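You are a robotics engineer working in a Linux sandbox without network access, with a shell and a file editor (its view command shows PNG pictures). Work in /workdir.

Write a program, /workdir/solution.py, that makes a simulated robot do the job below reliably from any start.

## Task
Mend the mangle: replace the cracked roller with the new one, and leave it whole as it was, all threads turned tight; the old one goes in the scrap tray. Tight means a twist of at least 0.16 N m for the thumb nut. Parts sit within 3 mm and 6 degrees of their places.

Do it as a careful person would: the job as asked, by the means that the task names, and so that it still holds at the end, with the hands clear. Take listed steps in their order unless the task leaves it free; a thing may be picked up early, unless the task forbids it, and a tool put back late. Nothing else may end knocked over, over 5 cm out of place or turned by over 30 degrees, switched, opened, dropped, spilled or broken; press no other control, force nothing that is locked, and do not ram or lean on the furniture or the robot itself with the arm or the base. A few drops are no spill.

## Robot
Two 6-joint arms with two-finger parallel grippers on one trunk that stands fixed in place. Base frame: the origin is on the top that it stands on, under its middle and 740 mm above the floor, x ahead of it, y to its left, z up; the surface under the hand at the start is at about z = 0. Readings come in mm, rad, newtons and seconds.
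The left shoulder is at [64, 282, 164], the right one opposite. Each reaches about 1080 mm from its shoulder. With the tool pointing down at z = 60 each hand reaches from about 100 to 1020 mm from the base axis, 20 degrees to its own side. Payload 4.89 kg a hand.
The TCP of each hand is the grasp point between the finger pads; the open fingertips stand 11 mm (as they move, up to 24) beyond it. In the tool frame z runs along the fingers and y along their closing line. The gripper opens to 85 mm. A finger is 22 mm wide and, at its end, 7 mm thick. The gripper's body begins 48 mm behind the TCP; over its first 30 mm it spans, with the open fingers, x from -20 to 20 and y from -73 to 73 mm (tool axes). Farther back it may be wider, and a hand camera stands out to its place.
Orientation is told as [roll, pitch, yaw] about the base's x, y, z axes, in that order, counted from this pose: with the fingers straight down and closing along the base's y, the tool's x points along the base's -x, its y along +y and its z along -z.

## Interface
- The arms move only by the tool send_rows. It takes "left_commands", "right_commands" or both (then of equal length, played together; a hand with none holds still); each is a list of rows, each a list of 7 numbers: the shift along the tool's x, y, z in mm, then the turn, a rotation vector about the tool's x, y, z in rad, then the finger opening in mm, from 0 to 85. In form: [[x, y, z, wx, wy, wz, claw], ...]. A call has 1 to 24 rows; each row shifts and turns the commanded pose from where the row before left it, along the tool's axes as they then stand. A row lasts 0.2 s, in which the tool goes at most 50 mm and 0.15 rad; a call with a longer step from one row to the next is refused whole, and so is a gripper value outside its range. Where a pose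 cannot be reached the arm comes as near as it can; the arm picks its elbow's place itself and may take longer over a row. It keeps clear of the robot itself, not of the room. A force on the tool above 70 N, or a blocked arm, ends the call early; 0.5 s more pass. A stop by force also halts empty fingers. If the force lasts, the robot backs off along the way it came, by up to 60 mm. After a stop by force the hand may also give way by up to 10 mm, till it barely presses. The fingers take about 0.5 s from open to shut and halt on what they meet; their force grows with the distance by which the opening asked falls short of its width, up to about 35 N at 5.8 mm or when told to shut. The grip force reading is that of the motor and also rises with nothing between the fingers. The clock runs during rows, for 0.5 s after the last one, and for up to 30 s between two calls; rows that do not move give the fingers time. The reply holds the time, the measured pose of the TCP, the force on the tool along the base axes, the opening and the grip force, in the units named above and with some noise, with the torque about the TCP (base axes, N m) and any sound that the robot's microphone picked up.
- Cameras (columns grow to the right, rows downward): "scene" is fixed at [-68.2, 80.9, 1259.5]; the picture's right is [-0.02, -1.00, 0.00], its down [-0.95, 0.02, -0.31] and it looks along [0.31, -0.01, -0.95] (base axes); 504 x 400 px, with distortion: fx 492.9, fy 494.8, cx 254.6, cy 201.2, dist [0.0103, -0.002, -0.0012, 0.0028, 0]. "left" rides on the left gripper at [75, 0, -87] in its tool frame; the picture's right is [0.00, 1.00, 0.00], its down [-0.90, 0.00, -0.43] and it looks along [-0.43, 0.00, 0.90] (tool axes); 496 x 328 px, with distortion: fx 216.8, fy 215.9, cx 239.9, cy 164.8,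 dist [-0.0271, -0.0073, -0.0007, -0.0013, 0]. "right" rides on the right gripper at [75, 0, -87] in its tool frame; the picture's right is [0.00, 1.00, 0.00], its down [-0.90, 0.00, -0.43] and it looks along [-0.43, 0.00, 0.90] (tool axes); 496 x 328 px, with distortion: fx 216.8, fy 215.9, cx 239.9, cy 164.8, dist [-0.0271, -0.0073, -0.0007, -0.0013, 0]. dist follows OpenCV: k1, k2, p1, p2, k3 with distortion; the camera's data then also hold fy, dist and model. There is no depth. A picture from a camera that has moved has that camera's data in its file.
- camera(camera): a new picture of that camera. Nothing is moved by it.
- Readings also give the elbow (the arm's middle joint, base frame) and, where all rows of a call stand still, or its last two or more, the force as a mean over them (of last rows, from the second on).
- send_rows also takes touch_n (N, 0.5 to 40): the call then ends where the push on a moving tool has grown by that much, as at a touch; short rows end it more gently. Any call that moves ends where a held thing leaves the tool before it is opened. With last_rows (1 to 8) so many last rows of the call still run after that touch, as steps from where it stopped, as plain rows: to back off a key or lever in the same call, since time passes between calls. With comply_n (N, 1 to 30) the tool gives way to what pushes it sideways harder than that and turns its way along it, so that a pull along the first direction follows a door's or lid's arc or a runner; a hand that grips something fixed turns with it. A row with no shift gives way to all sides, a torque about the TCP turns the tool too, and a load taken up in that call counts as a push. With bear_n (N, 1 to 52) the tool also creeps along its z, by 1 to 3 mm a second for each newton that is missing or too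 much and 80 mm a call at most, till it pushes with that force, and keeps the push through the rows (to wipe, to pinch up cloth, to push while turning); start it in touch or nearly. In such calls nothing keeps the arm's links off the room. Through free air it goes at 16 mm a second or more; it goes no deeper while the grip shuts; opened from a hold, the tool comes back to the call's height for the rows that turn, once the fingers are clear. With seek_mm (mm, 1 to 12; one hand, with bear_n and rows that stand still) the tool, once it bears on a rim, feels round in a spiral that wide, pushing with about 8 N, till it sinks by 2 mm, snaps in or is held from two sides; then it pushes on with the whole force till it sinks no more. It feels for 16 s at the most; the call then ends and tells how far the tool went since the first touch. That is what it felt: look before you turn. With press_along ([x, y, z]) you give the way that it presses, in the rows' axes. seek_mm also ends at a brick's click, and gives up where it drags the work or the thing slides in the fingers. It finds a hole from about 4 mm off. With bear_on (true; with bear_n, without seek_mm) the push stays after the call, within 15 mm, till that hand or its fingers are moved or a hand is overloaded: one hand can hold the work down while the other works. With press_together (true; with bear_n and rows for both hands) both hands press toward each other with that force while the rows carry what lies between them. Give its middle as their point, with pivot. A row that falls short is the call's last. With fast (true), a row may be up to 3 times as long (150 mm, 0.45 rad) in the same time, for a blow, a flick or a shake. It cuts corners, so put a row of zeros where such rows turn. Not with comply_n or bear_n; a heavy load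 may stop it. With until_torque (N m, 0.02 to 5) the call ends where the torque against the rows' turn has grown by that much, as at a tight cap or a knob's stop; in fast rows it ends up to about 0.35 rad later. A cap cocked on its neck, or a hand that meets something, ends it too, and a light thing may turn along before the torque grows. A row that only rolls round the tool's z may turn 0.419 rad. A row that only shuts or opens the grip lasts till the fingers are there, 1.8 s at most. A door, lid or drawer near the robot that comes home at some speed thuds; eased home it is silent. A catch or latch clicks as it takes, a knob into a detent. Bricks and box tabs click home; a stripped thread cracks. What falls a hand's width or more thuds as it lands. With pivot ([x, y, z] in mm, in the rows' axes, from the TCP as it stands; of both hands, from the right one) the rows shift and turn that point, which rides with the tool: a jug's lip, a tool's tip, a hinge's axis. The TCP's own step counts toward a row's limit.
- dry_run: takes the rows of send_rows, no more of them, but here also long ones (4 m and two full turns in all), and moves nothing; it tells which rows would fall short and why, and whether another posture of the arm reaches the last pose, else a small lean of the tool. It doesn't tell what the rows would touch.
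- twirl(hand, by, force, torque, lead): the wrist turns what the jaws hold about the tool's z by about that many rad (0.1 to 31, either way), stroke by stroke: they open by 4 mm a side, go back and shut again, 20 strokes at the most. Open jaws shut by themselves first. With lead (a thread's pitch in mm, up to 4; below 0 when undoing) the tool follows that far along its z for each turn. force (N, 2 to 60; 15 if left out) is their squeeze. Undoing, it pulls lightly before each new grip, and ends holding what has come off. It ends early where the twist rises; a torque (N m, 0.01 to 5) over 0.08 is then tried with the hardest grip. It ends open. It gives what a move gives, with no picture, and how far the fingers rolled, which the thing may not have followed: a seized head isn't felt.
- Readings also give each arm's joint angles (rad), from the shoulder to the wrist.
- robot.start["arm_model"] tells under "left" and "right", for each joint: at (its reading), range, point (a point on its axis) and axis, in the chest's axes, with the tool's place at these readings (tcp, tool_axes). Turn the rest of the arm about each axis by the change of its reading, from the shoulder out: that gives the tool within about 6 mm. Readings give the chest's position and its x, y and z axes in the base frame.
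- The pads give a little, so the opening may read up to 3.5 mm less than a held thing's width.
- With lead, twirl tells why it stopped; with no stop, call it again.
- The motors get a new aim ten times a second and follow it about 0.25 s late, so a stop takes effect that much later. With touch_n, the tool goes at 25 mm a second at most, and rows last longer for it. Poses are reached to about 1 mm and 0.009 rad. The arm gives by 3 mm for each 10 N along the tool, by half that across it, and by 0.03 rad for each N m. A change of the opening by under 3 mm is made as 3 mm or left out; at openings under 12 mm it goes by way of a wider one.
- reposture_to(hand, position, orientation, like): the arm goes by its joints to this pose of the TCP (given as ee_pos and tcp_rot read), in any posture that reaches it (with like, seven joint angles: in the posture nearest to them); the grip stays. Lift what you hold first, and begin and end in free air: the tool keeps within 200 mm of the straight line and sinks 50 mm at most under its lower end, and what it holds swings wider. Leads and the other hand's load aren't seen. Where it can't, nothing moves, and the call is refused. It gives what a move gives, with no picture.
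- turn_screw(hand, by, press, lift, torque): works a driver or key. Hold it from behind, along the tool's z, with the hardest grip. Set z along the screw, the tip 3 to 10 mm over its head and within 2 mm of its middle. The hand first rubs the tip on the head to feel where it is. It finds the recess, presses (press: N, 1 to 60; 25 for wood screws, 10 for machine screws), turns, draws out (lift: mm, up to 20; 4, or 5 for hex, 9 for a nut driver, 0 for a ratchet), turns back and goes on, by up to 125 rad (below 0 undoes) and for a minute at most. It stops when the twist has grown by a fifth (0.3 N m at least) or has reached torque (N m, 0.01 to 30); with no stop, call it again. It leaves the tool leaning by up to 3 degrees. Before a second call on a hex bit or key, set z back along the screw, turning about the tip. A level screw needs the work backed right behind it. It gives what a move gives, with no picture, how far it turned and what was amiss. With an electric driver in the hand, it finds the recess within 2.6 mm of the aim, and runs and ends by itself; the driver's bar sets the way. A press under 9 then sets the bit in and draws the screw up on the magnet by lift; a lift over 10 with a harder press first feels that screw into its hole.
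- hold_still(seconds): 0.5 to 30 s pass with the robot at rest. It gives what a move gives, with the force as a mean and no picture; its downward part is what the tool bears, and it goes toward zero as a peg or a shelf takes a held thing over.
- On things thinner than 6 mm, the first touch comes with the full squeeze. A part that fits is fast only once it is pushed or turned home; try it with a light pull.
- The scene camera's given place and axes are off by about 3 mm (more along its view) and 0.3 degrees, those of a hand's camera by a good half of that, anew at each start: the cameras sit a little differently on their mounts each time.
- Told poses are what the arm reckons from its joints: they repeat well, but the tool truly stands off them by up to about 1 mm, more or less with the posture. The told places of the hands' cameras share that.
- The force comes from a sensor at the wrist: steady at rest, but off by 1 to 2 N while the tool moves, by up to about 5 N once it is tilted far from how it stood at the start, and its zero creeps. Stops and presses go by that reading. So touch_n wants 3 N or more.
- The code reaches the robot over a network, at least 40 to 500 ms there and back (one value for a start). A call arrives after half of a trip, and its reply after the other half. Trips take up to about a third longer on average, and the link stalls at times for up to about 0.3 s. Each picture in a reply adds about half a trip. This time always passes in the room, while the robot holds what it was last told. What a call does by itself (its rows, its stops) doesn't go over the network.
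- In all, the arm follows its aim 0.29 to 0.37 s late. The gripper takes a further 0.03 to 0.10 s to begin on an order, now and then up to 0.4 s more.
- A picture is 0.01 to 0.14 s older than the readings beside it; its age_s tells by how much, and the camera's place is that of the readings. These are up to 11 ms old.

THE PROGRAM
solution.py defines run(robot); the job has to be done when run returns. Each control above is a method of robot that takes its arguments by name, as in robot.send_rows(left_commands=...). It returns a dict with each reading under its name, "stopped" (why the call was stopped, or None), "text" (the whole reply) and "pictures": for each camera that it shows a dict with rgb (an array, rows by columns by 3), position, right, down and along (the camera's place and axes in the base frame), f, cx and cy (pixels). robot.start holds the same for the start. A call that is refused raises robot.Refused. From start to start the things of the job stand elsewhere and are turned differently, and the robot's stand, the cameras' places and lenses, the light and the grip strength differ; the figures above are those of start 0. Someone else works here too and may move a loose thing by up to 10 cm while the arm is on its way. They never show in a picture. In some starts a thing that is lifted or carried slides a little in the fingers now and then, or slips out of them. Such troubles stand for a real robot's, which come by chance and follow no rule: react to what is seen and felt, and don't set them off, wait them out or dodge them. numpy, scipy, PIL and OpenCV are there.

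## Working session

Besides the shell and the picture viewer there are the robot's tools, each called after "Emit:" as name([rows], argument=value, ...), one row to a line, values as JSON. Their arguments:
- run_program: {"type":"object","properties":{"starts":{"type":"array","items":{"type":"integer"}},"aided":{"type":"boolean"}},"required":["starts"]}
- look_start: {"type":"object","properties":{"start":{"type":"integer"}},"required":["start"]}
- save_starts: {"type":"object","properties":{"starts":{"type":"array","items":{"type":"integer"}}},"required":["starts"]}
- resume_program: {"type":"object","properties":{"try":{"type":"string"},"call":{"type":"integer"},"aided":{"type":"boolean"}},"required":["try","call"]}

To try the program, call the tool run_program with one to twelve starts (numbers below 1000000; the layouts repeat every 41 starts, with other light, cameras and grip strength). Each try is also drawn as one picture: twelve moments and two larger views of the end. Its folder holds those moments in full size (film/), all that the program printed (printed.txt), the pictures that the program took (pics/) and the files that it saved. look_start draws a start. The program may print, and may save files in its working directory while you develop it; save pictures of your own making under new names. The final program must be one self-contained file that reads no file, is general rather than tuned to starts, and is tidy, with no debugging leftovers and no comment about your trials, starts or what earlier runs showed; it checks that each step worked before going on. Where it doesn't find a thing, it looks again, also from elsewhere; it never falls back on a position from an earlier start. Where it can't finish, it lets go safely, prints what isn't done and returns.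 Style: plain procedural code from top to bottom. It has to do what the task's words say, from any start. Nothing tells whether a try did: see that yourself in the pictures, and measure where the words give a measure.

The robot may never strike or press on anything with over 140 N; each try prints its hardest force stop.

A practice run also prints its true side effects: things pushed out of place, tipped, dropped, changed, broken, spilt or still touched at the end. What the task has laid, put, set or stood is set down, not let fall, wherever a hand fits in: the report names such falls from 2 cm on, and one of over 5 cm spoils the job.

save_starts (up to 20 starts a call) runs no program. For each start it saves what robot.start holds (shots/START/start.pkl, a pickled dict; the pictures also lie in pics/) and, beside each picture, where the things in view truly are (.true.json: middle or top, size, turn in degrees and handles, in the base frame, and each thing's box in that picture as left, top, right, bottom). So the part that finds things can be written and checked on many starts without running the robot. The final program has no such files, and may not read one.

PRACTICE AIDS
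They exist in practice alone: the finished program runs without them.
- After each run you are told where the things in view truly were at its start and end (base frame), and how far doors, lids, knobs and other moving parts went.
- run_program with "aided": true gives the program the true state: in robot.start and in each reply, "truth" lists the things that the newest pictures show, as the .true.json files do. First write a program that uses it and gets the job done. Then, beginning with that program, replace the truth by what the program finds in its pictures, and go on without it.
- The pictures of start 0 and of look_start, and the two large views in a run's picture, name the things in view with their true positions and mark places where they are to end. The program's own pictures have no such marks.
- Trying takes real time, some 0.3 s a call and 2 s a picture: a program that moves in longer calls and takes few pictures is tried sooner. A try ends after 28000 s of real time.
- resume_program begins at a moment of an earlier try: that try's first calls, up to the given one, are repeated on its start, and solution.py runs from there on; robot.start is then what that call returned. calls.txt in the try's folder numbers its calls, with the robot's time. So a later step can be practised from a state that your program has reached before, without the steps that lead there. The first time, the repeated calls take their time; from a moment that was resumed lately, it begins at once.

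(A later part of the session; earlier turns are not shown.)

```bash
cd /workdir/dev && cat plan.py look.py
```

```text
# ---------------------------------------------------------------- what stands where

def add_thing(kind, name, seat=None):
    """A thing is at 'seat', 'table', 'tray' or 'perch' (lying on something); or at None while held or lost."""
    thing = dict(KINDS[kind], kind=kind, name=name, seat=seat, pose=seat, at='seat' if seat else None)
    world['things'].append(thing)
    return thing


def is_long(thing):
    return thing['size'][0] > 100


def half_height(thing, R):
    return np.abs(R[2]) @ thing['size'] / 2


def top(solid):
    centre, R, half = solid
    return centre[2] + np.abs(R[2]) @ half


def solids(thing):
    p, R = thing['pose']
    return [box(p + R @ centre, R, size) for centre, size in thing['model']['boxes']]


def known_boxes(*left_out):
    return world['fixed'] + [solid for thing in world['things'] if thing['at'] and thing['name'] not in left_out
                             for solid in solids(thing)]


def mangle_boxes(crank_sides):
    """The mangle's plate, lower roller and crank, and on either side its foot, post, bracket and rod."""
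    pieces = [(0, 0, 6, 110, 282, PLATE_TOP), (0, 0, 88, 44, 186, 44)]
    for side in crank_sides:
        pieces += [(0, side * 175, 88, 20, 30, 24), (0, side * 195, 48, 36, 70, 36)]
    for side in (-1, 1):
        pieces += [(0, side * BLOCK_V, 28, 90, 18, 56), (0, side * BLOCK_V, 110, 60, 18, 110),
                   (0, side * 128, 105, 24, 44, 26), (0, side * ROD_V, 170, 8, 8, 120)]
    return [box(on_mangle(*piece[:3]), spin(Z * world['yaw']), piece[3:]) for piece in pieces]


def filling(thing):
    """Spheres that fill a thing, in its own axes."""
    spheres = []
    for centre, size in thing['model']['boxes']:
        radius = min(size) / 2
        grid = [np.linspace(-reach, reach, int(np.ceil(reach / 9)) + 1) for reach in np.array(size) / 2 - radius]
        spheres += [(*np.add(centre, point), radius) for point in itertools.product(*grid)]
    return np.array(spheres)


def carried_spheres(load):
    """The held thing in the tool's axes, as it was taken and as it may slide."""
    spheres = placed(filling(load['thing']), load['offset'], load['turn'])
    return np.vstack([spheres, spheres + (0, 0, 10, 0)])


# ---------------------------------------------------------------- travelling

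def least_room(hand, poses, jaw, stacked, carried=None):
    return min(clearance(hand, *pose, jaw, stacked, carried)
               for start, goal in zip(poses, poses[1:]) for pose in path(hand, start, goal, 20))


def route(hand, start, goal, jaw):
    """Poses that lead up, across and down again, no higher than needed; None if there is no clear way."""
    jaw_now = world['jaw'][hand]
    around = stack(known_boxes()), carried_spheres(world['load']) if world['load'] else None
    leaving = max(0, 5 - clearance(hand, *start, jaw_now, *around))
    arriving = max(0, 5 - clearance(hand, *goal, jaw, *around))
    best, best_merit = None, -10.0
    for height, bulge in itertools.product(np.arange(max(min(start[0][2], goal[0][2]), 140), 660, 25), (0, 130, 260)):
        raised, over = [(np.r_[q[:2], max(q[2], height)], Q) for q, Q in (start, goal)]
        halves = path(hand, raised, over, 20)
        middle = halves[len(halves) // 2]
        across = [raised, (middle[0] + bulge * X, middle[1]), over] if bulge else [raised, over]
        merit = min(least_room(hand, across, jaw, *around) - 15, 5) - (height + bulge) / 200
        if merit > best_merit:
            upright = min(least_room(hand, [start, raised], jaw_now, *around) + leaving,
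                          least_room(hand, [over, goal], jaw, *around) + arriving)
            merit -= 3 * max(0, 4 - upright)
            if merit > best_merit:
                best, best_merit = across, merit
        if best_merit > 5 - height / 200:
            break
    return best


def stand_by(hand):
    if world['busy'] == hand:
        if not (travel(hand, *ready_pose(hand), 85) and move(hand, *standby_pose(hand))):
            raise Stuck(f'the {hand} hand cannot get clear')
        world['busy'] = None


def travel(hand, p, R, jaw=None):
    """Take a hand to a pose while the other one stands by. Returns whether it arrived."""
    if world['busy'] != hand:
        stand_by(other(hand))
        world['busy'] = hand
        move(hand, *ready_pose(hand))
    jaw = world['jaw'][hand] if jaw is None else jaw
    poses = route(hand, world['aim'][hand], (p, R), jaw)
    if poses is None:
        legs = route(hand, world['aim'][hand], ready_pose(hand), jaw), route(hand, ready_pose(hand), (p, R), jaw)
        poses = all(legs) and legs[0] + legs[1]
    return bool(poses and move(hand, *poses[0]) and all(move(hand, *pose, jaw) for pose in poses[1:])
                and move_exactly(hand, p, R, jaw, within=1.5))


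# ---------------------------------------------------------------- choosing grasps and places

# The pitches, rolls and shifts along a thing that a grasp may have, either way.
STYLES = {
    'seated': ((), (), ()),
    'nut to seat': ((), (), ()), 'nut': ((0.35, PI / 4, 1.15), (0.25,), ()),
    'block to seat': ((), (), ()), 'block': ((0.35, PI / 4, 1.15), (0.25,), ()),
    'yoke to seat': ((), (), (15,)), 'yoke': ((0.35,), (0.2, 0.4), (30, 60, 95)),
    'roller to seat': ((), (0.2, 0.4, 0.6), (15,)), 'roller': ((0.35,), (0.2, 0.4, 0.6, 0.85), (15, 35, 55)),
}


def parking(thing):
    """Free places on the table (cost, foot, yaw), the near and roomy ones first."""
    new_roller = [(centre, R, half + 45) for rival in world['things'] if rival['kind'] == 'new roller'
                  and rival['at'] in ('table', 'perch') and rival is not thing for centre, R, half in solids(rival)]
    stacked = stack(known_boxes(thing['name']) + new_roller + world['blocked'])
    (_, right), (far, left) = world['table']
    reach = max(thing['size'][0] / 2 - 18, 0)
    footprint = np.array([(x, 0, 20, 20) for x in np.linspace(-reach, reach, int(reach / 12) + 1)])
    places = []
    for yaw in world['yaw'] + np.array([0, PI / 2]):
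        R = spin(Z * yaw)
        for x, y in itertools.product(np.arange(230, far - 90, 30), np.arange(right + 200, left - 200, 30)):
            foot = np.array([x, y, 0])
            room = gap(placed(footprint, foot, R), stacked)
            if room > 45:
                cost = (apart(foot, thing['pose'][0]) + apart(foot, thing['seat'][0])) / 200 - min(room, 65) / 30
                places += [(cost, foot, yaw), (cost, foot, yaw - PI)]
    places.sort(key=lambda place: place[0])
    return [(0, foot, yaw) for _, foot, yaw in places[:600]]


def places_for(thing, goal):
    """The ways (cost, foot, the tool's yaw) to set a thing down at its 'seat', in the 'tray' or on the 'table'."""
    if goal == 'table':
        return parking(thing)
    p, R = thing['seat'] if goal == 'seat' else world['tray']['pose']
    foot = np.r_[p[:2], p[2] - thing['size'][2] / 2 if goal == 'seat' else TRAY_FLOOR]
    turns = (0, PI, PI / 2, -PI / 2) if thing['kind'] == 'nut' else (0, PI)
    return [(0 if is_long(thing) or not turn else 2, foot, bearing(R[:, 0]) + turn) for turn in turns]


def choose_place(hand, load, goal, places):
    """The cheapest of the places that the hand can reach with this load: its cost, and the thing's pose there."""
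    thing = load['thing']
    stacked, carried = stack(known_boxes(thing['name'])), carried_spheres(load)
    best = None
    for cost, foot, yaw in places:
        tool = tool_axes(yaw, *load['laid'])
        R = tool @ load['level']
        centre = foot + half_height(thing, R) * Z
        p = centre - tool @ load['offset']
        if goal == 'seat':
            room = clearance(hand, p + (thing['free'] + 12) * Z, tool, 32, stacked, carried) + 8
            cost += 3 * (thing['kind'] in ('block', 'yoke') and R[:, 0] @ thing['seat'][1][:, 0] < 0)
        else:
            room = min([clearance(hand, p - back * tool[:, 2], tool, load['jaw'], stacked) for back in (0, 45)]
                       + [clearance(hand, p + up * Z, tool, 32, stacked, carried) for up in (60, 130, 200)])
        if goal == 'table' and room > 12:
            ready = R[2, 2] > 0.7 or is_long(thing)
            again = tool_axes(yaw) if ready else tool_axes(yaw if R[2, 2] < -0.7 else bearing(R[:, 2]), PI / 4)
            room = min(clearance(world['main'], centre - back * again[:, 2], again, load['jaw'], stacked)
                       for back in ((thing['grip'],) if ready else (30, 130)))
        if room > (12 if goal == 'table' else 3) and (best is None or cost < best[0]):
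            best = cost, (centre, R)
            if cost == 0:
                break
    return best


def grasp_styles(thing, goal):
    """Ways to take a thing (cost, hand, yaw, pitch, roll, shift along it, spare opening), cheapest first."""
    R, kind, seated = thing['pose'][1], thing['kind'], thing['at'] == 'seat'
    flat, plain = abs(R[2, 2]) > 0.7 or is_long(thing), seated or goal == 'seat'
    hands = (world['main'],) if seated or (plain and kind != 'new roller') else HANDS
    count = 12 if kind == 'nut' and flat else 2 if plain or is_long(thing) else 4
    yaws = bearing(R[:, 0] if flat else R[:, 2]) + np.arange(count) * 2 * PI / count
    pitches, rolls, shifts = STYLES['seated' if seated else kind.split()[-1] + ' to seat' * plain]
    styles = []
    for hand, yaw, pitch, roll, shift, spare in itertools.product(
            hands, yaws, *[{0, *sizes, *np.negative(sizes)} for sizes in (pitches, rolls, shifts)], (16, 10)):
        turn = abs(wrap(yaw - bearing(R[:, 0] if seated else -world['aim'][hand][1][:, 0])))
        cost = (hand != world['main']) + turn / 3 + 5 * abs(pitch) + 8 * abs(roll) + abs(shift) / 7 + (16 - spare) / 3
        if R[2, 2] < 0.7 and not is_long(thing) and not rights_it(thing, yaw, pitch):
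            cost += 15
        styles.append((cost, hand, yaw, pitch, roll, shift, spare))
    return sorted(styles)


def rights_it(thing, yaw, pitch):
    """Whether a thing taken at this pitch, and set down at the opposite one, comes a quarter turn nearer upright."""
    up = thing['pose'][1][:, 2]
    return abs(pitch) == PI / 4 and (spin(-2 * pitch * heading(yaw + PI / 2)) @ up)[2] > up[2] + 0.5


def make_grasp(thing, hand, yaw, pitch, roll, shift, spare):
    """The tool's pose for a style of grasp, how the thing will then sit in the hand, and how it is laid down."""
    centre, R = thing['pose']
    below = half_height(thing, R)
    sloped = spin(-np.arcsin(R[2, 0]) * heading(bearing(R[:, 0]) + PI / 2)) if is_long(thing) else UPRIGHT
    R, tool = sloped.T @ R, tool_axes(yaw, pitch)
    if 'roller' in thing['kind'] or (thing['kind'] == 'nut' and abs(R[2, 2]) > 0.7):
        R = spin(Z * yaw) @ (UPRIGHT if R[2, 2] > 0 else UPSIDE_DOWN)
    turn, width = tool.T @ R, np.abs(tool[:, 1] @ R) @ thing['size']
    depth = thing['grip'] if R[2, 2] > 0.7 and not pitch else min(thing['grip'], 16.5)
    offset = depth * Z - shift * heading(yaw) @ tool
    tool = sloped @ spin(roll * heading(yaw)) @ tool
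    tipped = 0.7 * (is_long(thing) and R[2, 2] < 0.7)
    laid = -pitch if rights_it(thing, yaw, pitch) else pitch, tipped
    for axes, height in ((tool, below), (tool_axes(yaw, *laid), half_height(thing, tool_axes(yaw, *laid) @ turn))):
        tips = min(lowest(hand_spheres(-axes @ offset, axes, jaw)[:8]) for jaw in (width, width + spare))
        up = axes[2] * (1, 0, 1)
        offset -= max(0, 2.5 - height - tips) * up / (up @ up)
    return dict(thing=thing, hand=hand, p=centre - tool @ offset, R=tool, width=width, jaw=width + spare,
                offset=offset, turn=turn, level=turn, laid=laid)


def way_out(grasp, stacked):
    """Shifts that take a grasped thing into the open: straight up, or first to one side. None if neither is clear."""
    thing, hand, width = grasp['thing'], grasp['hand'], grasp['width']
    if thing['at'] == 'seat':
        return [(thing['free'] + 2) * Z]
    carried, lying = placed(filling(thing), grasp['offset'], grasp['turn']), placed(filling(thing), *thing['pose'])
    untouched = stack([solid for solid in known_boxes(thing['name']) if gap(lying, stack([solid])) > 3])
    best, best_room = None, -1.0
    for aside in [ORIGIN] + [far * heading(yaw) for far in (40, 90) for yaw in np.arange(8) * PI / 4]:
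        shifts = [13 * Z, 13 * Z + aside, 45 * Z + aside]
        poses = [(grasp['p'] + shift, grasp['R']) for shift in shifts + [240 * Z + aside]]
        room = min(least_room(hand, poses, width, stacked if aside.any() else untouched, carried),
                   least_room(hand, poses, width, stacked), 8) - np.linalg.norm(aside) / 30
        if room > best_room:
            best, best_room = shifts if aside.any() else shifts[2:], room
        if best_room > 6:
            break
    return best


def plan(thing, goal, failed):
    """The best grasp that takes a thing to a goal, or None. Styles that have failed are put last."""
    R = thing['pose'][1]
    if goal == 'seat' and (R[2, 2] < 0.98 or thing['at'] == 'seat'):
        return None
    floor = thing['pose'][0][2] - half_height(thing, R)
    stacked = stack([solid for solid in known_boxes(thing['name']) if top(solid) > floor + 3])
    places = places_for(thing, goal)
    backs = (45,) if thing['at'] == 'seat' else (0, 20, 45, 110)
    best, best_merit = None, -np.inf
    for cost, hand, *style in grasp_styles(thing, goal):
        if 14 - cost <= best_merit:
            break
        grasp = make_grasp(thing, hand, *style)
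        p, tool = grasp['p'], grasp['R']
        cost += 4 * sum(hand == tried['hand'] and np.linalg.norm(p - tried['p']) < 6
                        and np.abs(tool - tried['R']).max() < 0.15 for tried in failed)
        room = 14
        for back in backs:
            if room > max(2, best_merit + cost):
                room = min(room, clearance(hand, p - back * tool[:, 2], tool, grasp['jaw'], stacked))
        if room > max(2, best_merit + cost):
            grasp['way'] = way_out(grasp, stacked)
            place = grasp['way'] and choose_place(hand, grasp, goal, places)
            if place and room - cost - place[0] > best_merit:
                best, best_merit = dict(grasp, goal=goal), room - cost - place[0]
    return best


# ---------------------------------------------------------------- looking for things

def look(hand):
    picture = world['robot'].camera(camera=hand)['pictures'][hand]
    return make_view(picture, hand, measured(hand), reading(hand, 'opening'))


def tour(near):
    """Views from all over the table, beginning near a point."""
    stops = sorted(itertools.product((230, 430, 600), (-640, -320, 0, 320, 640)), key=lambda stop: apart(near, stop))
    for turned, (x, y) in itertools.product((False, True), stops):
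        p, R = np.array([x, y, 400.0]), tool_axes(-np.copysign(PI / 2, y) * turned)
        for hand in HANDS[::-1] if y > 0 else HANDS:
            if clearance(hand, p, R, 85, stack(known_boxes())) > 20 and travel(hand, p, R, 85):
                yield look(hand)
                break


def hiding(thing, floor=0.0):
    """Boxes for what could be taken for the thing, or stand in front of it."""
    boxes = known_boxes(thing['name'], 'the scrap tray', 'the cradle' if thing['kind'] == 'new roller' else '')
    boxes += [box(shoulder * (1, 1, 0.5), UPRIGHT, (140, 140, shoulder[2])) for shoulder in world['shoulder'].values()]
    return [(centre, R, half + 1.5) for centre, R, half in boxes if top((centre, R, half)) > floor + PLATE_TOP]


def make_out(thing, views, least, **where):
    """The pose at which a large thing's colour shows best. While it shows too little, more views are taken."""
    hidden = hiding(thing, where.get('floor', 0))
    found = [entry for view in views for entry in search(view, thing, hidden, **where)]
    more = tour(world['origin'])
    while not any(score > least for score, _ in found):
        view = next(more, None)
        if view is None:
            raise Stuck(f"{thing['name']} is not to be found")
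        views.append(view)
        found = search(view, thing, hidden, **where)
    return max(found, key=lambda entry: entry[0])[1]


def look_down_on(p, yaw, lowest_height=190):
    """A close view of a point, from where the hand has room and as little as may be stands in the way."""
    stacked = stack(known_boxes())
    screens = stack([solid for solid in known_boxes() if top(solid) > p[2] + 45] + world['fixed'][:1])
    options = []
    for hand, eighths, height, back in itertools.product(HANDS, range(8), (0, 70, 150), (0, 70, 140)):
        turn = yaw + eighths * PI / 4
        q, R = p + (lowest_height + height) * Z - back * heading(turn), tool_axes(turn)
        ray = np.c_[np.linspace(p + 12 * Z, q + R @ world['mount'][hand][0], 16), np.linspace(16, 4, 16)]
        cost = height / 30 + back / 30 + (0, 1.5, 0.7, 1.5)[eighths % 4] - min(gap(ray[1:], screens), 5)
        cost += abs(wrap(turn - bearing(-world['aim'][hand][1][:, 0]))) / 5 + 2 * (hand != world['main'])
        options.append((cost, hand, q, R))
    for _, hand, q, R in sorted(options, key=lambda option: option[0]):
        if clearance(hand, q, R, 85, stacked) > 15:
            if travel(hand, q, R, 85):
                return look(hand)
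            if touched():
                break
    return None


def ledges():
    """Boxes on which a small thing may come to lie: the mangle's plate, the tray's floor and the yoke."""
    p, R = world['tray']['pose']
    return [world['fixed'][0], box(np.r_[p[:2], 0], R, (272, 107, 2 * TRAY_FLOOR))] + [
        solids(thing)[0] for thing in world['things'] if thing['kind'] == 'yoke' and thing['at'] == 'seat']


def floor_under(p):
    return max([0] + [top((centre, R, half)) for centre, R, half in ledges()
                      if (np.abs((p - centre) @ R) < half)[:2].all() and top((centre, R, half)) < p[2] + 10])


def variants(thing, p, R):
    """Poses that the colours alone cannot tell apart."""
    if is_long(thing):
        return [(p + shift * R[:, 0], R) for shift in (0, -14, 14, -28, 28)]
    return [(p, R)] if abs(R[2, 2]) > 0.7 else [(p, R), (p, spin(PI * Z) @ R)]


def sight(views, thing, near):
    """The pose near a point at which the thing's colours and outline fit close views best, or None."""
    floors = [0] + [top(ledge) for ledge in ledges()
                    if not is_long(thing) and gap(np.array([[*near[:2], top(ledge), 0]]), stack([ledge])) < 100]
    best, best_merit = None, 0.0
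    for floor, view in itertools.product(floors, views):
        for score, rough in search(view, thing, hiding(thing, floor), near, 150 if len(views) == 1 else 30, floor):
            if score > 0.4 and (is_long(thing) or floor_under(rough[0]) == floor):
                for pose in variants(thing, *rough):
                    pose, share = fit_thing(views, thing, pose, 6, 6 * is_long(thing), 0.3)
                    merit = share + 0.2 * score - apart(pose[0], near) / 2000
                    if share + max(score - 0.6, 0) / 2 > thing['share'] and merit > best_merit:
                        best, best_merit = pose, merit
    return best


def examine(thing, near):
    """Look closely for a thing near a point. A small one that is not as it was left is looked at from three sides."""
    left_at, before = thing['pose']
    aim, yaw, views = np.r_[near[:2], 10], bearing(before[:, 0]), []
    for _ in range(7):
        view = look_down_on(aim, yaw + len(views) * PI / 2, 100 if views else 190)
        pose = view and sight(views + [view], thing, aim)
        if not pose:
            return False
        p, R = pose
        views = views + [view] if apart(p, aim) < 15 else []
        as_left = np.linalg.norm(p - left_at) < 10 and min(R[2, 2], before[2, 2]) > 0.7
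        if len(views) >= (1 if is_long(thing) or as_left else 3):
            if R[2, 2] > 0.7 and R[:, 0] @ before[:, 0] < 0:
                R = spin(Z * PI) @ R
            thing.update(pose=(p, R), views=views, at='perch' if floor_under(p) else 'table')
            return True
        aim, yaw = p, bearing(R[:, 0]) if is_long(thing) else yaw
    return False


def trace(thing, near):
    """Look from four sides for a long thing that has fallen near a point, and may lean on something."""
    stacked = stack(known_boxes(thing['name']))
    for _ in range(3):
        views = [look_down_on(np.r_[near[:2], 60], world['yaw'] + (i + 0.5) * PI / 2, 260) for i in range(4)]
        views = [view for view in views if view]
        if len(views) < 3:
            return False
        rolls = np.arange(4 if thing['kind'] == 'yoke' else 1) * PI / 4
        slack = np.array([8, 6, 6, 0.2 * (len(rolls) > 1), 0.06, 0.06])
        fits = [fit_pose(views, thing['model'], (p + shift * R[:, 0], R @ spin(roll * X)), slack)
                for score, (p, R) in search_leaning(views, thing, near) if score > 0.3
                for shift in (-12, 0, 12) for roll in rolls]
        fits = [(share, p, R) for (p, R), share in fits if share > 0.2 and in_the_open(p, thing, stacked)]
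        if not fits:
            return False
        _, p, R = max(fits, key=lambda fit: fit[0])
        if apart(p, near) < 90:
            rest = ON_SIDE if abs(R[2, 1]) > abs(R[2, 2]) and len(rolls) > 1 else UPRIGHT
            axis = R[:, 0] * np.copysign(1, R[:, 0] @ thing['pose'][1][:, 0])
            R = spin(Z * bearing(axis)) @ spin(-np.arcsin(axis[2]) * Y) @ rest
            thing.update(pose=(p, R), views=views, at='table' if p[2] < thing['size'][2] / 2 + 3 else 'perch')
            return True
        near = p
    return False


def find(thing):
    """Find a loose thing: where it was last, else anywhere on the table."""
    last = thing['pose'][0]
    inspect = trace if is_long(thing) and thing['at'] is None else examine
    thing['at'] = None
    if inspect(thing, last):
        return
    seen = []
    for view in tour(last):
        for score, (p, _) in search(view, thing, hiding(thing))[:4]:
            if score > 0.45 and sum(apart(p, q) < 25 for q in seen) < 2:
                seen.append(p)
                if inspect(thing, p):
                    return
    raise Stuck(f"{thing['name']} is not to be found")


def find_tray():
    tray = world['tray']
    view = look_down_on(tray['pose'][0], bearing(tray['pose'][1][:, 1]), 300)
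    tray['pose'] = make_out(tray, [view] if view else [], 0.5)


def find_rod(p):
    """Where a seated nut's middle is, measured from right above it."""
    hand, R = world['main'], tool_axes(world['yaw'])
    for attempt in range(5):
        if not travel(hand, p + (43.5 + 20 * (attempt == 2)) * Z, R, 46):
            break
        view = look(hand)
        (q, _), share = max((fit_pose([view], NUT_DISC, (p + (dx, dy, 0), UPRIGHT), np.array([4, 4, 0, 0, 0, 0]))
                             for dx in range(-8, 9, 4) for dy in range(-16, 17, 4)), key=lambda fit: fit[1])
        if share > 0.28:
            if apart(p, q) < 1.5:
                return q
            p = q
    raise Stuck('a thumb nut is not to be seen on the mangle')


def place_mangle(first, second, crank_sides):
    """Set the mangle's frame from its two rods, with u pointing away from the robot."""
    world['origin'] = (first + second) / 2 * (1, 1, 0)
    world['yaw'] = bearing(second - first) % PI - PI / 2
    world['fixed'] = mangle_boxes(crank_sides) + world['room']


def survey():
    """Find the table, the mangle and what stands round it. Returns the mangle's parts by name."""
    views = []
    for hand in HANDS[::-1]:
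        if not travel(hand, *ready_pose(hand), 85):
            raise Stuck('the table cannot be surveyed')
        picture = world['robot'].camera(camera=hand)['pictures'][hand]
        calibrate(hand, picture)
        views.append(make_view(picture, hand, measured(hand), 85))
    world['table'] = table_bounds(views)
    far, left = world['table'][1]
    world['room'] += [box((far + 50, 0, 500), UPRIGHT, (100, 3000, 1000)), box((0, left + 50, 500), UPRIGHT, (3000, 100, 1000))]
    p = make_out(dict(KINDS['plate'], kind='plate', name='the mangle'), views, 0.3)[0]
    yoke = dict(KINDS['yoke'], kind='yoke', name='the yoke', rests=(UPRIGHT,))
    p, R = make_out(yoke, views, 0.6, near=p, radius=70, floor=YOKE_Z - 8)
    place_mangle(p - ROD_V * R[:, 0], p + ROD_V * R[:, 0], (-1, 1))
    room = {hand: min(clearance(hand, on_mangle(0, v, 260), tool_axes(0), 46, stack(world['room']))
                      for v in (-ROD_V, 0, ROD_V)) for hand in HANDS}
    world['main'] = 'right' if room['right'] > min(room['left'], 24) else 'left'
    view = look_down_on(p, world['yaw'], 210)
    if view:
        views.append(view)
        p, R = make_out(yoke, [view], 0.6, near=p, radius=50, floor=YOKE_Z - 8)
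        p, R = fit_thing([view], yoke, (p, R), 6, 0, 0.05)[0]
    handles = [sum(sample(shares(view, 'wood', 'brass'), project(view, on_mangle(0, side * v, 48)))
                   for view in views for v in range(185, 225, 5)) for side in (-1, 1)]
    crank_sides = (-1,) if handles[0] > handles[1] else (1,)
    world['room'] += leaflet_boxes(views)
    place_mangle(p - ROD_V * R[:, 0], p + ROD_V * R[:, 0], crank_sides)
    rods = [find_rod(on_mangle(0, -ROD_V, NUT_Z))]
    rods.append(find_rod(rods[0] + 2 * ROD_V * heading(world['yaw'] + PI / 2)))
    if abs(apart(*rods) - 2 * ROD_V) > 3:
        raise Stuck('the thumb nuts do not stand as on this mangle')
    place_mangle(*rods, crank_sides)

    across, along = spin(Z * world['yaw']), spin(Z * (world['yaw'] + PI / 2))
    for side, word, rod in zip((-1, 1), ('right', 'left'), rods):
        add_thing('nut', f'the {word} nut', (np.r_[rod[:2], LOOSE_NUT_Z], across))
        add_thing('block', f'the {word} block', (on_mangle(0, side * BLOCK_V, BLOCK_Z), along * (side, side, 1)))
    add_thing('yoke', 'the yoke', (on_mangle(0, 0, YOKE_Z), along))
    old = add_thing('old roller', 'the cracked roller', (on_mangle(0, 0, ROLLER_Z), along))
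    world['tray'], new = add_thing('tray', 'the scrap tray'), add_thing('new roller', 'the new roller')
    for thing in (world['tray'], new):
        thing.update(pose=make_out(thing, views, 0.62), at='table')
    new['seat'] = old['seat']
    cradle = add_thing('cradle', 'the cradle')
    for score, pose in sorted((entry for view in views for entry in search(view, cradle, hiding(cradle))),
                              key=lambda entry: entry[0]):
        if score > 0.7:
            cradle.update(pose=pose, at='table')
    return {thing['name']: thing for thing in world['things']}
```

```bash
cd /workdir/dev && cat job.py dbg.py sab.py ed.py lg.sh
```

```text
# ---------------------------------------------------------------- taking and setting down

def take(grasp):
    """Grip a thing and lift it into the open. Returns whether it is held."""
    thing, hand, p, R = grasp['thing'], grasp['hand'], grasp['p'], grasp['R']
    slanted = R[2, 2] > -0.99
    if not (travel(hand, p - (110 if slanted else 45) * R[:, 2], R, grasp['jaw'])
            and move_exactly(hand, p - 45 * R[:, 2], R, within=0.8)):
        return False
    if thing['at'] != 'seat':
        view = look(hand)
        pose = fit_thing([view] + thing['views'], thing, thing['pose'], 3, 3 * is_long(thing), 0.1, (5, 4, 3, 2, 2))[0]
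        pose, share = fit_thing([view], thing, pose, 0.5, 0, 0.01, (2, 2))
        if share < (0.2 if pose[1][2, 2] > 0.7 else 0.14):
            return False
        turned = np.eye(3) if thing['kind'] == 'nut' else pose[1] @ thing['pose'][1].T
        p, R = pose[0] + turned @ (p - thing['pose'][0]), turned @ R
        thing['pose'] = pose
        move_exactly(hand, p - 45 * R[:, 2], R, within=0.8)
    above = p - 45 * R[:, 2]
    if not move(hand, p, step=5, touch_n=7):
        if np.linalg.norm(measured(hand)[0] - p) > 4:
            move(hand, above, step=15)
            return False
        move(hand, measured(hand)[0] + 3 * Z)
    set_jaw(hand, 0)
    if abs(reading(hand, 'opening') + 0.7 - grasp['width']) < 4.5:
        p, R = measured(hand)
        was_at, thing['at'] = thing['at'], None
        sag = (grasp['p'][2] - p[2]) * R[2] * (was_at == 'seat')
        world['load'] = dict(grasp, offset=(grasp['offset'] + sag) * (1, 0, 1))
        start = world['aim'][hand][0]
        if all(move(hand, start + shift, step=5, touch_n=25) for shift in grasp['way']):
            return True
        move(hand, start, step=5, touch_n=8)
        world['load'], thing['at'] = None, was_at
    set_jaw(hand, grasp['jaw'])
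    move(hand, above, step=15)
    return False


def check_hold(hand):
    """Measure how the thing sits between the fingers now."""
    load = world['load']
    thing, (p, R), view = load['thing'], measured(hand), look(hand)
    slack = np.array([1.5, 0.3, 4, 0, 0.05, 0.01] if is_long(thing) else [2, 0.3, 4, 0, 0.005, 0.005])
    (q, Q), share = max((fit_pose([view], thing['model'], (p + R @ load['offset'] - slide * Z, R @ load['turn']), slack)
                         for slide in (0, -5, 5, 10, 15, 20)), key=lambda fit: fit[1])
    if share > 0.3:
        load['offset'] = (q - p) @ R - thing['bias']
        if is_long(thing):
            load['turn'] = R.T @ Q


def held_centre(hand):
    p, R = measured(hand)
    return p + R @ world['load']['offset']


def fit_in(hand, centre, R):
    """Lower the held thing into its seat. Returns whether it has come down all the way."""
    load = world['load']
    for attempt, (du, dv) in enumerate([(0, 0), (0, 0), (1, 0), (-1, 0), (0, 1), (0, -1)]):
        check_hold(hand)
        tool = R @ load['turn'].T
        p = centre + 1.2 * (du * R[:, 1] + dv * R[:, 0]) - tool @ load['offset']
        above = p + load['thing']['free'] * Z
        move_exactly(hand, above, tool)
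        move(hand, p - 6 * Z, step=5, touch_n=8 + 2 * attempt)
        if touched():
            if held_centre(hand)[2] - centre[2] > 2.5:
                check_hold(hand)
            if held_centre(hand)[2] - centre[2] > 2.5:
                send(hand, still_rows(0), bear_n=10, seek_mm=4)
            if abs(held_centre(hand)[2] - centre[2]) < 3:
                return True
        move(hand, world['aim'][hand][0] * (1, 1, 0) + above * Z, step=10)
    return False


def lay_down(hand, centre, R):
    """Lower the held thing until it is borne. Returns whether that was at the height expected."""
    load = world['load']
    p = centre - R @ load['level'].T @ load['offset']
    move(hand, p - 8 * Z, step=4, touch_n=5)
    slid_far = reading(hand, 'opening') < load['width'] - 6
    if touched() and measured(hand)[0][2] - p[2] < (30 if slid_far else 20):
        return True
    world['blocked'].append(box(centre, R, load['thing']['size']))
    move(hand, p + 60 * Z, step=15)
    return False


def release(hand, at):
    load, world['load'] = world['load'], None
    p, R = measured(hand)
    thing = load['thing']
    thing.update(at=at, pose=thing['seat'] if at == 'seat' else (p + R @ load['offset'], R @ load['level']))
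    set_jaw(hand, load['jaw'])
    move(hand, p - 45 * R[:, 2], step=15)


def put(hand, goal):
    """Set the held thing down at its goal or, failing that, on the table."""
    load = world['load']
    thing = load['thing']
    for goal in (goal, 'table', 'table', 'table'):
        place = choose_place(hand, load, goal, places_for(thing, goal))
        if place:
            centre, R = place[1]
            tool = R @ load['level'].T
            hover = thing['free'] + 12 if goal == 'seat' else 40
            if not travel(hand, centre - tool @ load['offset'] + hover * Z, tool):
                world['blocked'].append(box(centre, R, thing['size']))
            elif (fit_in if goal == 'seat' else lay_down)(hand, centre, R):
                release(hand, goal)
                return
    raise Stuck(f"there is no place for {thing['name']}")


def note_drop():
    """Let what has slipped out come to rest, and note where to look for it."""
    load, world['load'] = world['load'], None
    thing, hand = load['thing'], load['hand']
    p, R = measured(hand)
    centre, seat = p + R @ load['offset'], thing['seat'][0]
    if not is_long(thing) and apart(centre, seat) < 60 and centre[2] > seat[2] - 10:
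        thing.update(at='seat', pose=thing['seat'])
    else:
        thing.update(at=None, pose=(centre, R @ load['level']))
    world['robot'].hold_still(seconds=4)
    set_jaw(hand, load['jaw'])
    move(hand, p - 30 * R[:, 2], step=15)


def lies_in_tray(roller):
    (p, R), (centre, axes) = roller['pose'], world['tray']['pose']
    ends = (np.array([p - 110 * R[:, 0], p + 110 * R[:, 0]]) - centre) @ axes
    return (np.abs(ends) < (138, 50, 20)).all()


def bring(thing, goal):
    """Take a thing from wherever it is to its 'seat', the 'tray' or a free place on the 'table'."""
    failed = []
    for _ in range(12):
        if thing['at'] != 'seat':
            find(thing)
        if goal == 'tray':
            find_tray()
        if thing['at'] == goal == 'table' or (goal == 'tray' and lies_in_tray(thing)):
            return
        grasp = plan(thing, goal, failed) or plan(thing, 'table', failed)
        if grasp is None:
            raise Stuck(f"{thing['name']} lies where it cannot be taken")
        try:
            if take(grasp):
                failed = []
                put(grasp['hand'], grasp['goal'])
                if thing['at'] == goal != 'tray':
                    return
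            else:
                failed.append(grasp)
                if len(failed) > 1:
                    thing['at'] = None
        except Dropped:
            note_drop()
    raise Stuck(f"{thing['name']} could not be brought to the {goal}")


# ---------------------------------------------------------------- the threads

def go_to_nut(nut, height):
    """Put the open fingers round a nut on its rod."""
    hand, p = world['main'], np.r_[nut['seat'][0][:2], height + nut['grip']]
    if not (travel(hand, p + 25 * Z, tool_axes(world['yaw']), 46) and move(hand, p, step=5, touch_n=7)):
        raise Stuck(f"{nut['name']} cannot be reached")
    return hand


def regrip(hand, nut, roll, height):
    """Open, roll the wrist to this angle, and grip the nut again squarely on its rod."""
    send(hand, still_rows(40, 1) + roll_rows(roll - wrist_roll(hand), 40) + still_rows(40))
    world['aim'][hand] = measured(hand)
    upright = tool_axes(bearing(-measured(hand)[1][:, 0]))
    move_exactly(hand, np.r_[nut['seat'][0][:2], height + nut['grip']], upright, within=0.9)
    idle = force(hand)
    set_jaw(hand, 0)
    if not 24 < reading(hand, 'opening') < 33:
        raise Stuck(f"{nut['name']} is not on its rod")
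    return idle


def leave_nut(hand):
    send(hand, still_rows(46) + roll_rows(np.clip(wrist_roll(hand), -2.5, 2.5) - wrist_roll(hand), 46))
    move(hand, world['aim'][hand][0] + 25 * Z, step=15)


def unscrew(nut):
    """Turn a nut back, stroke by stroke, until it follows a light pull."""
    hand, height, stroke = go_to_nut(nut, NUT_Z), NUT_Z, 5.8
    rise = stroke / (2 * PI) * THREAD_PITCH
    for _ in range(14):
        idle = regrip(hand, nut, stroke / 2, height)
        send(hand, roll_rows(-stroke, 0, -rise) + [[0, 0, -2.5, 0, 0, 0, 0]] + still_rows(0, 3))
        free = idle[2] - force(hand)[2] < 2.5
        send(hand, [[0, 0, 2.5, 0, 0, 0, 0]])
        height = min(height + rise, LOOSE_NUT_Z)
        if free and height > LOOSE_NUT_Z - 2:
            leave_nut(hand)
            return
    raise Stuck(f"{nut['name']} does not come off its thread")


def twist_home(hand, nut):
    """Turn a seated nut on in small steps until it stands fast. Returns the greatest twist that it bore."""
    if wrist_roll(hand) > 1.4:
        regrip(hand, nut, wrist_roll(hand) - PI, NUT_Z)
    send(hand, roll_rows(-0.02, 0) + still_rows(0))
    idle, greatest = reading(hand, 'ft_torque')[2], 0.0
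    for _ in range(60):
        send(hand, roll_rows(0.025, 0) + still_rows(0, 1))
        greatest = max(greatest, reading(hand, 'ft_torque')[2] - max(idle, 0))
        if greatest > FINAL_TWIST:
            break
    return greatest


def tighten(nut):
    """Run a loose nut down its thread and turn it tight. Returns the twist reached."""
    hand, height, stroke = go_to_nut(nut, LOOSE_NUT_Z), LOOSE_NUT_Z, 1.75 * PI
    fall = stroke / (2 * PI) * THREAD_PITCH
    for count in range(16):
        regrip(hand, nut, -2.9, height)
        rows = [[0, 0, 1.0 * (count == 0), 0, 0, 0, 0]] + roll_rows(stroke, 0, fall)
        if not send(hand, rows, until_torque=0.15):
            twist = twist_home(hand, nut)
            if twist > 1.5 * TIGHT_TWIST:
                leave_nut(hand)
                return twist
        height = max(height - fall, NUT_Z)
    raise Stuck(f"{nut['name']} does not turn tight")


# ---------------------------------------------------------------- the job

def let_go():
    """Set down what is held, as gently as can be, and take the hands away."""
    hand = world['load'] and world['load']['hand']
    try:
        if hand:
            put(hand, 'table')
    except Stuck:
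        move(hand, world['aim'][hand][0] * (1, 1, 0), step=5, touch_n=5)
        release(hand, 'table')
    for hand in HANDS:
        if world['aim'][hand][0][2] < 300:
            move(hand, world['aim'][hand][0] + 40 * Z, jaw=max(world['jaw'][hand], 46), step=10)
            move(hand, np.r_[world['aim'][hand][0][:2], 400])


def begin(robot):
    world.update(robot=robot, reply=robot.start, main=HANDS[0], busy=None, load=None, things=[], blocked=[], origin=300 * X)
    world['aim'] = {hand: measured(hand) for hand in HANDS}
    world['jaw'] = {hand: 85 for hand in HANDS}
    world['mount'] = {hand: CAMERA_MOUNT for hand in HANDS}
    world['shoulder'] = {hand: np.add(robot.start['chest position'], robot.start['arm_model'][hand]['point'][0])
                         for hand in HANDS}
    world['feet'] = np.array([(*world['shoulder'][hand][:2], z, 78) for hand in HANDS for z in (0, 50, 100, 160)])
    world['resting'] = {hand: arm_posture(hand, *standby_pose(hand))[2] for hand in HANDS}
    world['fixed'] = world['room'] = [box(*solid) for solid in MAST]


def run(robot):
    begin(robot)
    nuts, blocks = ['the right nut', 'the left nut'], ['the right block', 'the left block']
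    steps = [step for nut in nuts for step in ((nut, 'unscrewed'), (nut, 'table'))]
    steps += [(name, 'table') for name in ['the yoke'] + blocks] + [('the cracked roller', 'tray')]
    steps += [(name, 'seat') for name in ['the new roller'] + blocks + ['the yoke']]
    steps += [step for nut in nuts for step in ((nut, 'seat'), (nut, 'tightened'))]
    try:
        for hand in sorted(HANDS, key=lambda hand: abs(world['aim'][hand][0][1])):
            move(hand, *ready_pose(hand), 85)
        for hand in HANDS:
            move(hand, *standby_pose(hand))
        things = survey()
        while steps:
            name, goal = steps[0]
            if goal == 'unscrewed':
                unscrew(things[name])
            elif goal == 'tightened':
                print(f'{name} is tight at {tighten(things[name]):.2f} N m')
            else:
                bring(things[name], goal)
            steps.pop(0)
        for hand in HANDS:
            stand_by(hand)
        print('The mangle is mended.')
    except (Stuck, robot.Refused) as trouble:
        print(f'Stopped: {trouble}. Not done: ' + ', '.join(f'{name} ({goal})' for name, goal in steps))
        try:
            let_go()
        except (Stuck, Dropped, robot.Refused) as trouble:
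            print(f'The hands could not be cleared: {trouble}')


# ======== debugging wrappers (never in the final file)
import pickle, time, traceback, functools
np.set_printoptions(suppress=True, linewidth=200, precision=1)
DBG = {'n': 0, 'truth': None, 'last': {}}
say = print
TRUE_NAME = {'nut': 'thumb nut', 'block': 'bearing block', 'yoke': 'yoke bar', 'old roller': 'cracked roller', 'new roller': 'new roller', 'tray': 'scrap tray', 'cradle': 'roller cradle'}


def log(*a):
    with open('log.txt', 'a') as f: say(f"{world['reply']['t']:.0f}", *a, file=f)


def print(*a):
    log(*a); say(*a)


def state(hand):
    r = world['reply']; h = hand
    return f"{h[0]} {r[h+'_ee_pos']} {r[h+'_tcp_rot']} F{force(h).round(1).tolist()} T{r[h+'_ft_torque']} op {r[h+'_opening']} " + ' '.join(l for l in r['text'].split('\n') if 'heard' in l)


class Spy:
    def __init__(s, robot): s.r = robot
    def __getattr__(s, n): return getattr(s.r, n)
    def camera(s, camera):
        r = s.r.camera(camera=camera); DBG['n'] += 1; DBG['truth'] = r.get('truth')
        tag = '-'.join(f.name for f in traceback.extract_stack()[-6:-1] if f.name not in ('look', 'inner', 'look_down_on', '_look'))[-40:]
        pickle.dump((dict(r['pictures'][camera]), r.get('truth'), {k: v for k, v in world['reply'].items() if k not in ('pictures', 'truth', 'text', 'arm_model')}), open(f"p{DBG['n']:03d}_{tag.split('-')[-1].replace('_', '')}_{camera}.pkl", 'wb'))
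        return r


def true_near(thing, p):
    c = [t for t in DBG['truth'] or [] if t['name'] == TRUE_NAME.get(thing['kind'])]
    return min(c, key=lambda t: np.linalg.norm(np.array(t['centre']) - p)) if c else None


def versus(thing, pose):
    t = true_near(thing, pose[0])
    s = f"{pose[0]} yaw {np.degrees(bearing(pose[1][:, 0])):.1f} z {pose[1][:, 2].round(1)}"
    return s + (f" | err {pose[0] - t['centre']} tyaw {t['yaw']} tilt {t['tilt']}" if t else ' | no truth')


def wrap_with(name, after=None, before=None):
    f = globals()[name]
    def inner(*a, **k):
        if before: before(*a, **k)
        t0 = time.process_time(); r = f(*a, **k); DBG['dt'] = time.process_time() - t0
        if after: after(r, *a, **k)
        return r
    globals()[name] = inner


def _send(r, hand, rows, **o):
    if not r or o.get('seek_mm') or 'heard' in world['reply']['text']:
        log('  STOP' if not r else '  note', o, (world['reply']['stopped'] or 'none')[:90], state(hand))
        if not world['reply']['stopped'] and not r: log('   TEXT', ' / '.join(l for l in world['reply']['text'].split('\n') if not l.startswith(('left_', 'right_', 'chest', 't:')))[:300])


def _plan(g, thing, goal, failed):
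    if not g: log('plan', thing['name'], goal, 'NONE', f"{DBG['dt']:.1f}s"); return
    e = Rotation.from_matrix(g['R'] @ np.diag([-1., 1, -1])).as_euler('xyz', degrees=True)
    log('plan', thing['name'], goal, g['hand'], g['p'], e, 'jaw', round(g['jaw']), 'off', g['offset'], 'way', [w.round().tolist() for w in g['way']], f"{DBG['dt']:.1f}s")


def _hold(r, hand):
    l = world['load']; p, R = measured(hand); t = true_near(l['thing'], p)
    log(f"  hold p{DBG['n']}", l['thing']['kind'], l['offset'], 'tilt', np.degrees(Rotation.from_matrix(l['level'].T @ l['turn']).as_rotvec()), 'err', (l['offset'] - (t['centre'] - p) @ R) if t else None)


wrap_with('send', _send)
wrap_with('plan', _plan)
wrap_with('check_hold', _hold)
wrap_with('sight', lambda r, views, thing, near: log(f"  sight p{DBG['n']} x{len(views)}", thing['name'], near, '->', versus(thing, r) if r else f'None {true_near(thing, near)}', f"{DBG['dt']:.1f}s"))
wrap_with('trace', lambda r, thing, near: log(f"  trace p{DBG['n']}", thing['name'], near, '->', versus(thing, thing['pose']) + ' ' + thing['at'] + f" axis {thing['pose'][1][:, 0].round(2).tolist()}" if r else f'None {true_near(thing, near)}', f"{DBG['dt']:.1f}s"))
wrap_with('make_out', lambda r, thing, *a, **k: log(f"  make_out p{DBG['n']}", thing['name'], versus(thing, r)))
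wrap_with('find_rod', lambda r, p: log(f"  rod p{DBG['n']}", p, '->', r))
wrap_with('take', lambda r, g: log(f"  take p{DBG['n']}", r, versus(g['thing'], g['thing']['pose']) if g['thing']['pose'] is not g['thing']['seat'] else '', state(g['hand'])))
wrap_with('route', lambda r, hand, s, g, jaw: (r is None or len(r) > 2 or DBG['dt'] > 1.5) and log('  route', hand, s[0], g[0], r and [q[0] for q in r], f"{DBG['dt']:.1f}s"))
wrap_with('fit_in', lambda r, hand, c, R: log('  fit_in', r, held_centre(hand) - c))
wrap_with('lay_down', lambda r, hand, c, R: log('  lay_down', r, c, held_centre(hand) - c))
wrap_with('bring', before=lambda t, g: log('== bring', t['name'], g))
wrap_with('unscrew', lambda r, n: log('== unscrewed', n['name']))
wrap_with('regrip', lambda r, hand, nut, roll, h: log('  regrip', round(h, 1), r, state(hand)))
wrap_with('twist_home', lambda r, hand, nut: log('  twist', r, state(hand)))
wrap_with('note_drop', before=lambda: (log('DROPPED', world['load']['thing']['name'], state(world['load']['hand'])), say('DROPPED', world['load']['thing']['name'])))
wrap_with('survey', lambda r: log('survey', world['origin'], round(world['yaw'], 4), world['main'], 'table', world['table'].tolist(), 'crank', world['fixed'][3][0], 'room', [b[0] for b in world['room']], {n: t['pose'] and t['pose'][0] for n, t in r.items() if t['at'] != 'seat'}))
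_run = run


def run(robot):
    try: _run(Spy(robot))
    except Exception:
        log(traceback.format_exc()); say(traceback.format_exc()[-900:])


# ======== practice harness: opens the fingers on purpose, to rehearse the recovery
SAB = {'rng': None, 'armed': False, 'first': True}
_send0, _bring0, _take0 = send, bring, take


def bring(thing, goal):
    if SAB['rng'] is None:
        SAB['rng'] = np.random.default_rng(int(world['robot'].start['pictures']['scene']['rgb'].sum()) + SALT)
    SAB['first'] = True
    return _bring0(thing, goal)


def take(grasp):
    SAB['armed'] = False
    r = _take0(grasp)
    if r:
        SAB['armed'] = SAB['first'] and SAB['rng'].random() < FOCUS[grasp['thing']['kind'].split()[-1]]
        SAB['first'], SAB['at'] = False, SAB['rng'].uniform(0, REACH)
    return r


def send(hand, rows, **o):
    load = world['load']
    if load and SAB['armed'] and not o:
        p, R = world['aim'][hand]; seat = load['thing']['seat'][0]; leaving = load['goal'] != 'seat'
        for n, row in enumerate(rows):
            p, R = p + R @ row[:3], R @ spin(row[3:6])
            if (apart(p, seat) > SAB['at']) == leaving:
                SAB['armed'] = False
                rows = [list(r) for r in rows[:n + 1]] + still_rows(0, 1) + still_rows(min(85, reading(hand, 'opening') + 12), 3)
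                world['load'] = None
                _send0(hand, rows); world['load'] = load
                return _send0(hand, still_rows(0, 4))
    return _send0(hand, rows, **o)


SALT, REACH, FOCUS = 0, 170, dict(nut=0, block=0, yoke=1, roller=1)
def sub(f,a,b,n=1):
    s=open('/workdir/dev/'+f).read(); assert s.count(a)>=1,(f,a); open('/workdir/dev/'+f,'w').write(s.replace(a,b) if n==0 else s.replace(a,b,n))
def func(f,name,new):
    """replace a whole top-level function"""
    import re
    s=open('/workdir/dev/'+f).read(); m=re.search(r'^def '+name+r'\(.*?(?=^\n\n(?:def |# ---|\Z)|\Z)',s,re.S|re.M); assert m,name
    open('/workdir/dev/'+f,'w').write(s[:m.start()]+new.strip('\n')+'\n'+s[m.end():])
#!/bin/bash
# lg.sh dir from-time [to-time]
grep -v regrip /workdir/runs/$1/log.txt | awk -v a=$2 -v b=${3:-99999} '$1+0>=a && $1+0<=b' | sed -e "s/stopped in row [0-9]* (right hand): //; s/the force on the tool changed by as much as was asked; the *r* *//; s/'name': //; s/'size': \[[^]]*\], //; s/\.0\([],]\)/\1/g; s/  */ /g; s/the //g" | sed -e "s,force on tool changed by as much as was asked; r ,,; s, T\[[^]]*\],," | cut -c1-${W:-190}
```

```bash
cd /workdir/dev && cat t23.py && ls ../runs | tail -30 && W=210 ./lg.sh 020_start12 860 | head -60
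```

```text
exec(open('t20.py').read().split("if __name__")[0])
import json
TN={'yoke':'yoke bar','cracked roller':'cracked roller','new roller':'new roller'}
KN={'yoke':'yoke','cracked roller':'old roller','new roller':'new roller'}
def rebuild(d):
    cal(d); L=open(d+'/log.txt').read(); m=re.search(r'survey \[(.*?)\].*table (\[\[.*?\]\])',L)
    o=np.array(m[1].split(),float); world['table']=np.array(eval(m[2])); far,left=world['table'][1]
    world['room']=[box(*s) for s in MAST]+[box((far+50,0,500),UPRIGHT,(100,3000,1000)),box((0,left+50,500),UPRIGHT,(3000,100,1000))]
    world['room']+=leaflet_boxes([load_view(f) for f in sorted(glob.glob(d+'/p00[123]_survey*'))])
    place_mangle(o-ROD_V*Y,o+ROD_V*Y,(-1,)); world['things']=[]
    world['shoulder']={'left':np.array([60,420,164.]),'right':np.array([60,-420,164.])}
    return L
def cases():
    for d in sorted(glob.glob('/workdir/runs/020*')):
        L=open(d+'/log.txt').read()
        for m in re.finditer(r'trace p(\d+) the (yoke|cracked roller|new roller)',L):
            k=int(m[1]); fs=[]
            while k>0 and glob.glob(f'{d}/p{k:03d}_*')[0].split('_')[-2] in('trace','<listcomp>') and len(fs)<12: fs.insert(0,glob.glob(f'{d}/p{k:03d}_*')[0]); k-=1
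            for i in range(0,len(fs)-3,4): yield d,m[2],fs[i:i+4]
def true_fit(views,th,t):
    c=np.array(t['centre'],float); best=None
    for yaw in np.radians(t['yaw'])+np.array([0,-.15,.15]):
      for sl in ((0,) if c[2]<22 and th['kind']!='yoke' or c[2]<10 else (-.7,-.35,-0.1,0,0.1,.35,.7)):
        for rest in th['rests']:
            f=fit_pose(views,th['model'],(c,spin(Z*yaw)@spin(Y*sl)@rest),np.array([1,1,1,0,.1,.1]))
            if best is None or f[1]>best[1]: best=f
    return best
if __name__=='__main__':
  last=None; out=[]
  for d,name,fs in cases():
    if d!=last: rebuild(d); last=d
    views=[load_view(f) for f in fs]; th=dict(KINDS[KN[name]],kind=KN[name],name=name)
    t=[x for v in views for x in v['truth'] if x['name']==TN[name]]
    near=np.mean([v['tool'][0] for v in views],axis=0)
    if not t: print(d[-7:],fs[0][-26:-18],name,'no truth'); continue
    (p,R),share=true_fit(views,th,t[-1])
    lay=[(v,colour_layers(v,th['colours'],())) for v in views]
    pl=np.array([[*p,-np.arcsin(R[2,0]),bearing(R[:,0])]])
    cs=[colour_score([l],th.get('coloured',th['size']),UPRIGHT,pl)[0] for l in lay]
    print(d[-7:],os.path.basename(fs[0])[:4],name[:5],p.round(),f'sl {R[2,0]:.2f} off {apart(p,near):.0f} share {share:.2f}',np.round([fit_pose([v],th['model'],(p,R),np.zeros(6),(2,))[1] for v in views],2),'col',np.round(cs,2))
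018_start39
018_start4
018_start40
018_start5
018_start7
018_start9
019_start10
019_start11
019_start12
019_start13
019_start15
019_start16
019_start17
019_start2
019_start20
019_start3
019_start6
019_start8
020_start0
020_start10
020_start12
020_start13
020_start15
020_start18
020_start2
020_start21
020_start25
020_start3
020_start6
020_start8
861 == bring yoke seat
864 sight p51 x1 yoke [423.1 -80.8 10. ] -> [424.5 -82. 7.6] yaw 88.1 z [0. 0. 1.] | err [-1.5 -1. -0.4] tyaw -92.0 tilt 180 0.8s
864 plan yoke seat NONE 0.0s
864 plan yoke table right [435.1 -82.3 32.5] [22.9 -0. 88.1] jaw 48 off [ 0. 0. 27.1] way [[0, 0, 45]] 0.2s
881 take p52 False [424.4 -81.3 7.2] yaw 88.0 z [0. 0. 1.] | err [-1.6 -0.3 -0.8] tyaw -92.0 tilt 180 r [453.3, -82.5, 73.8] [0.401, 0.002, 1.545] F[-0.5, 0.3, -1.1] op 48.1 
885 sight p53 x1 yoke [424.4 -81.3 10. ] -> [427.2 -82.2 8.8] yaw 89.8 z [0. 0. 1.] | err [-0.8 -2.2 0.8] tyaw -90.0 tilt 180 0.8s
885 plan yoke seat NONE 0.0s
885 plan yoke table right [437.7 -82.3 33.7] [-22.9 0. -90.2] jaw 48 off [-0. 0. 27.1] way [[0, 0, 45]] 0.2s
905 take p54 False [426.6 -80. 7.1] yaw 89.8 z [0. 0. 1.] | err [-1.4 0. -0.9] tyaw -90.0 tilt 180 r [455, -81.2, 73.3] [-0.396, -0.001, -1.571] F[-0.4, 0, -1.2] op 48.1 
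926 trace p58 yoke [426.6 -80. 7.1] -> [417.8 -80.2 6.7] yaw 90.1 z [ 0. -0. 1.] | err [-1.2 -0.2 -1.3] tyaw -90.0 tilt 180 table axis [-0, 1, 0] 5.5s
926 plan yoke seat NONE 0.0s
926 plan yoke table right [428.1 -80.2 31.1] [-22.9 0.2 -89.9] jaw 48 off [-0. 0. 26.5] way [[0, 0, 45]] 0.2s
948 STOP {} none r [441.4, -80.6, 37.1] [-0.361, 0.007, -1.569] F[23.3, -0.3, 4.7] op 0.0 
948 TEXT right joints allow a turn about tool's z of: [1.047, -4.887]
951 STOP {} none r [433, -80.4, 67] [-0.398, 0.012, -1.567] F[-0.2, 0.2, -1.4] op 48.1 
951 TEXT right joints allow a turn about tool's z of: [1.047, -4.887]
951 take p59 False [417.4 -80.4 7.2] yaw 90.0 z [ 0. -0. 1.] | err [-1.6 -0.4 -0.8] tyaw -90.0 tilt 180 r [433, -80.4, 67] [-0.398, 0.012, -1.567] F[-0.2, 0.2, -1.4] op 48.1 
978 trace p63 yoke [417.4 -80.4 7.2] -> [417.8 -79.6 6.5] yaw 90.1 z [ 0. -0. 1.] | no truth table axis [-0, 1, 0] 4.8s
978 plan yoke seat NONE 0.0s
978 plan yoke table NONE 0.6s
978 Stopped: yoke lies where it cannot be taken. Not done: yoke (seat), right nut (seat), right nut (tightened), left nut (seat), left nut (tightened)
```

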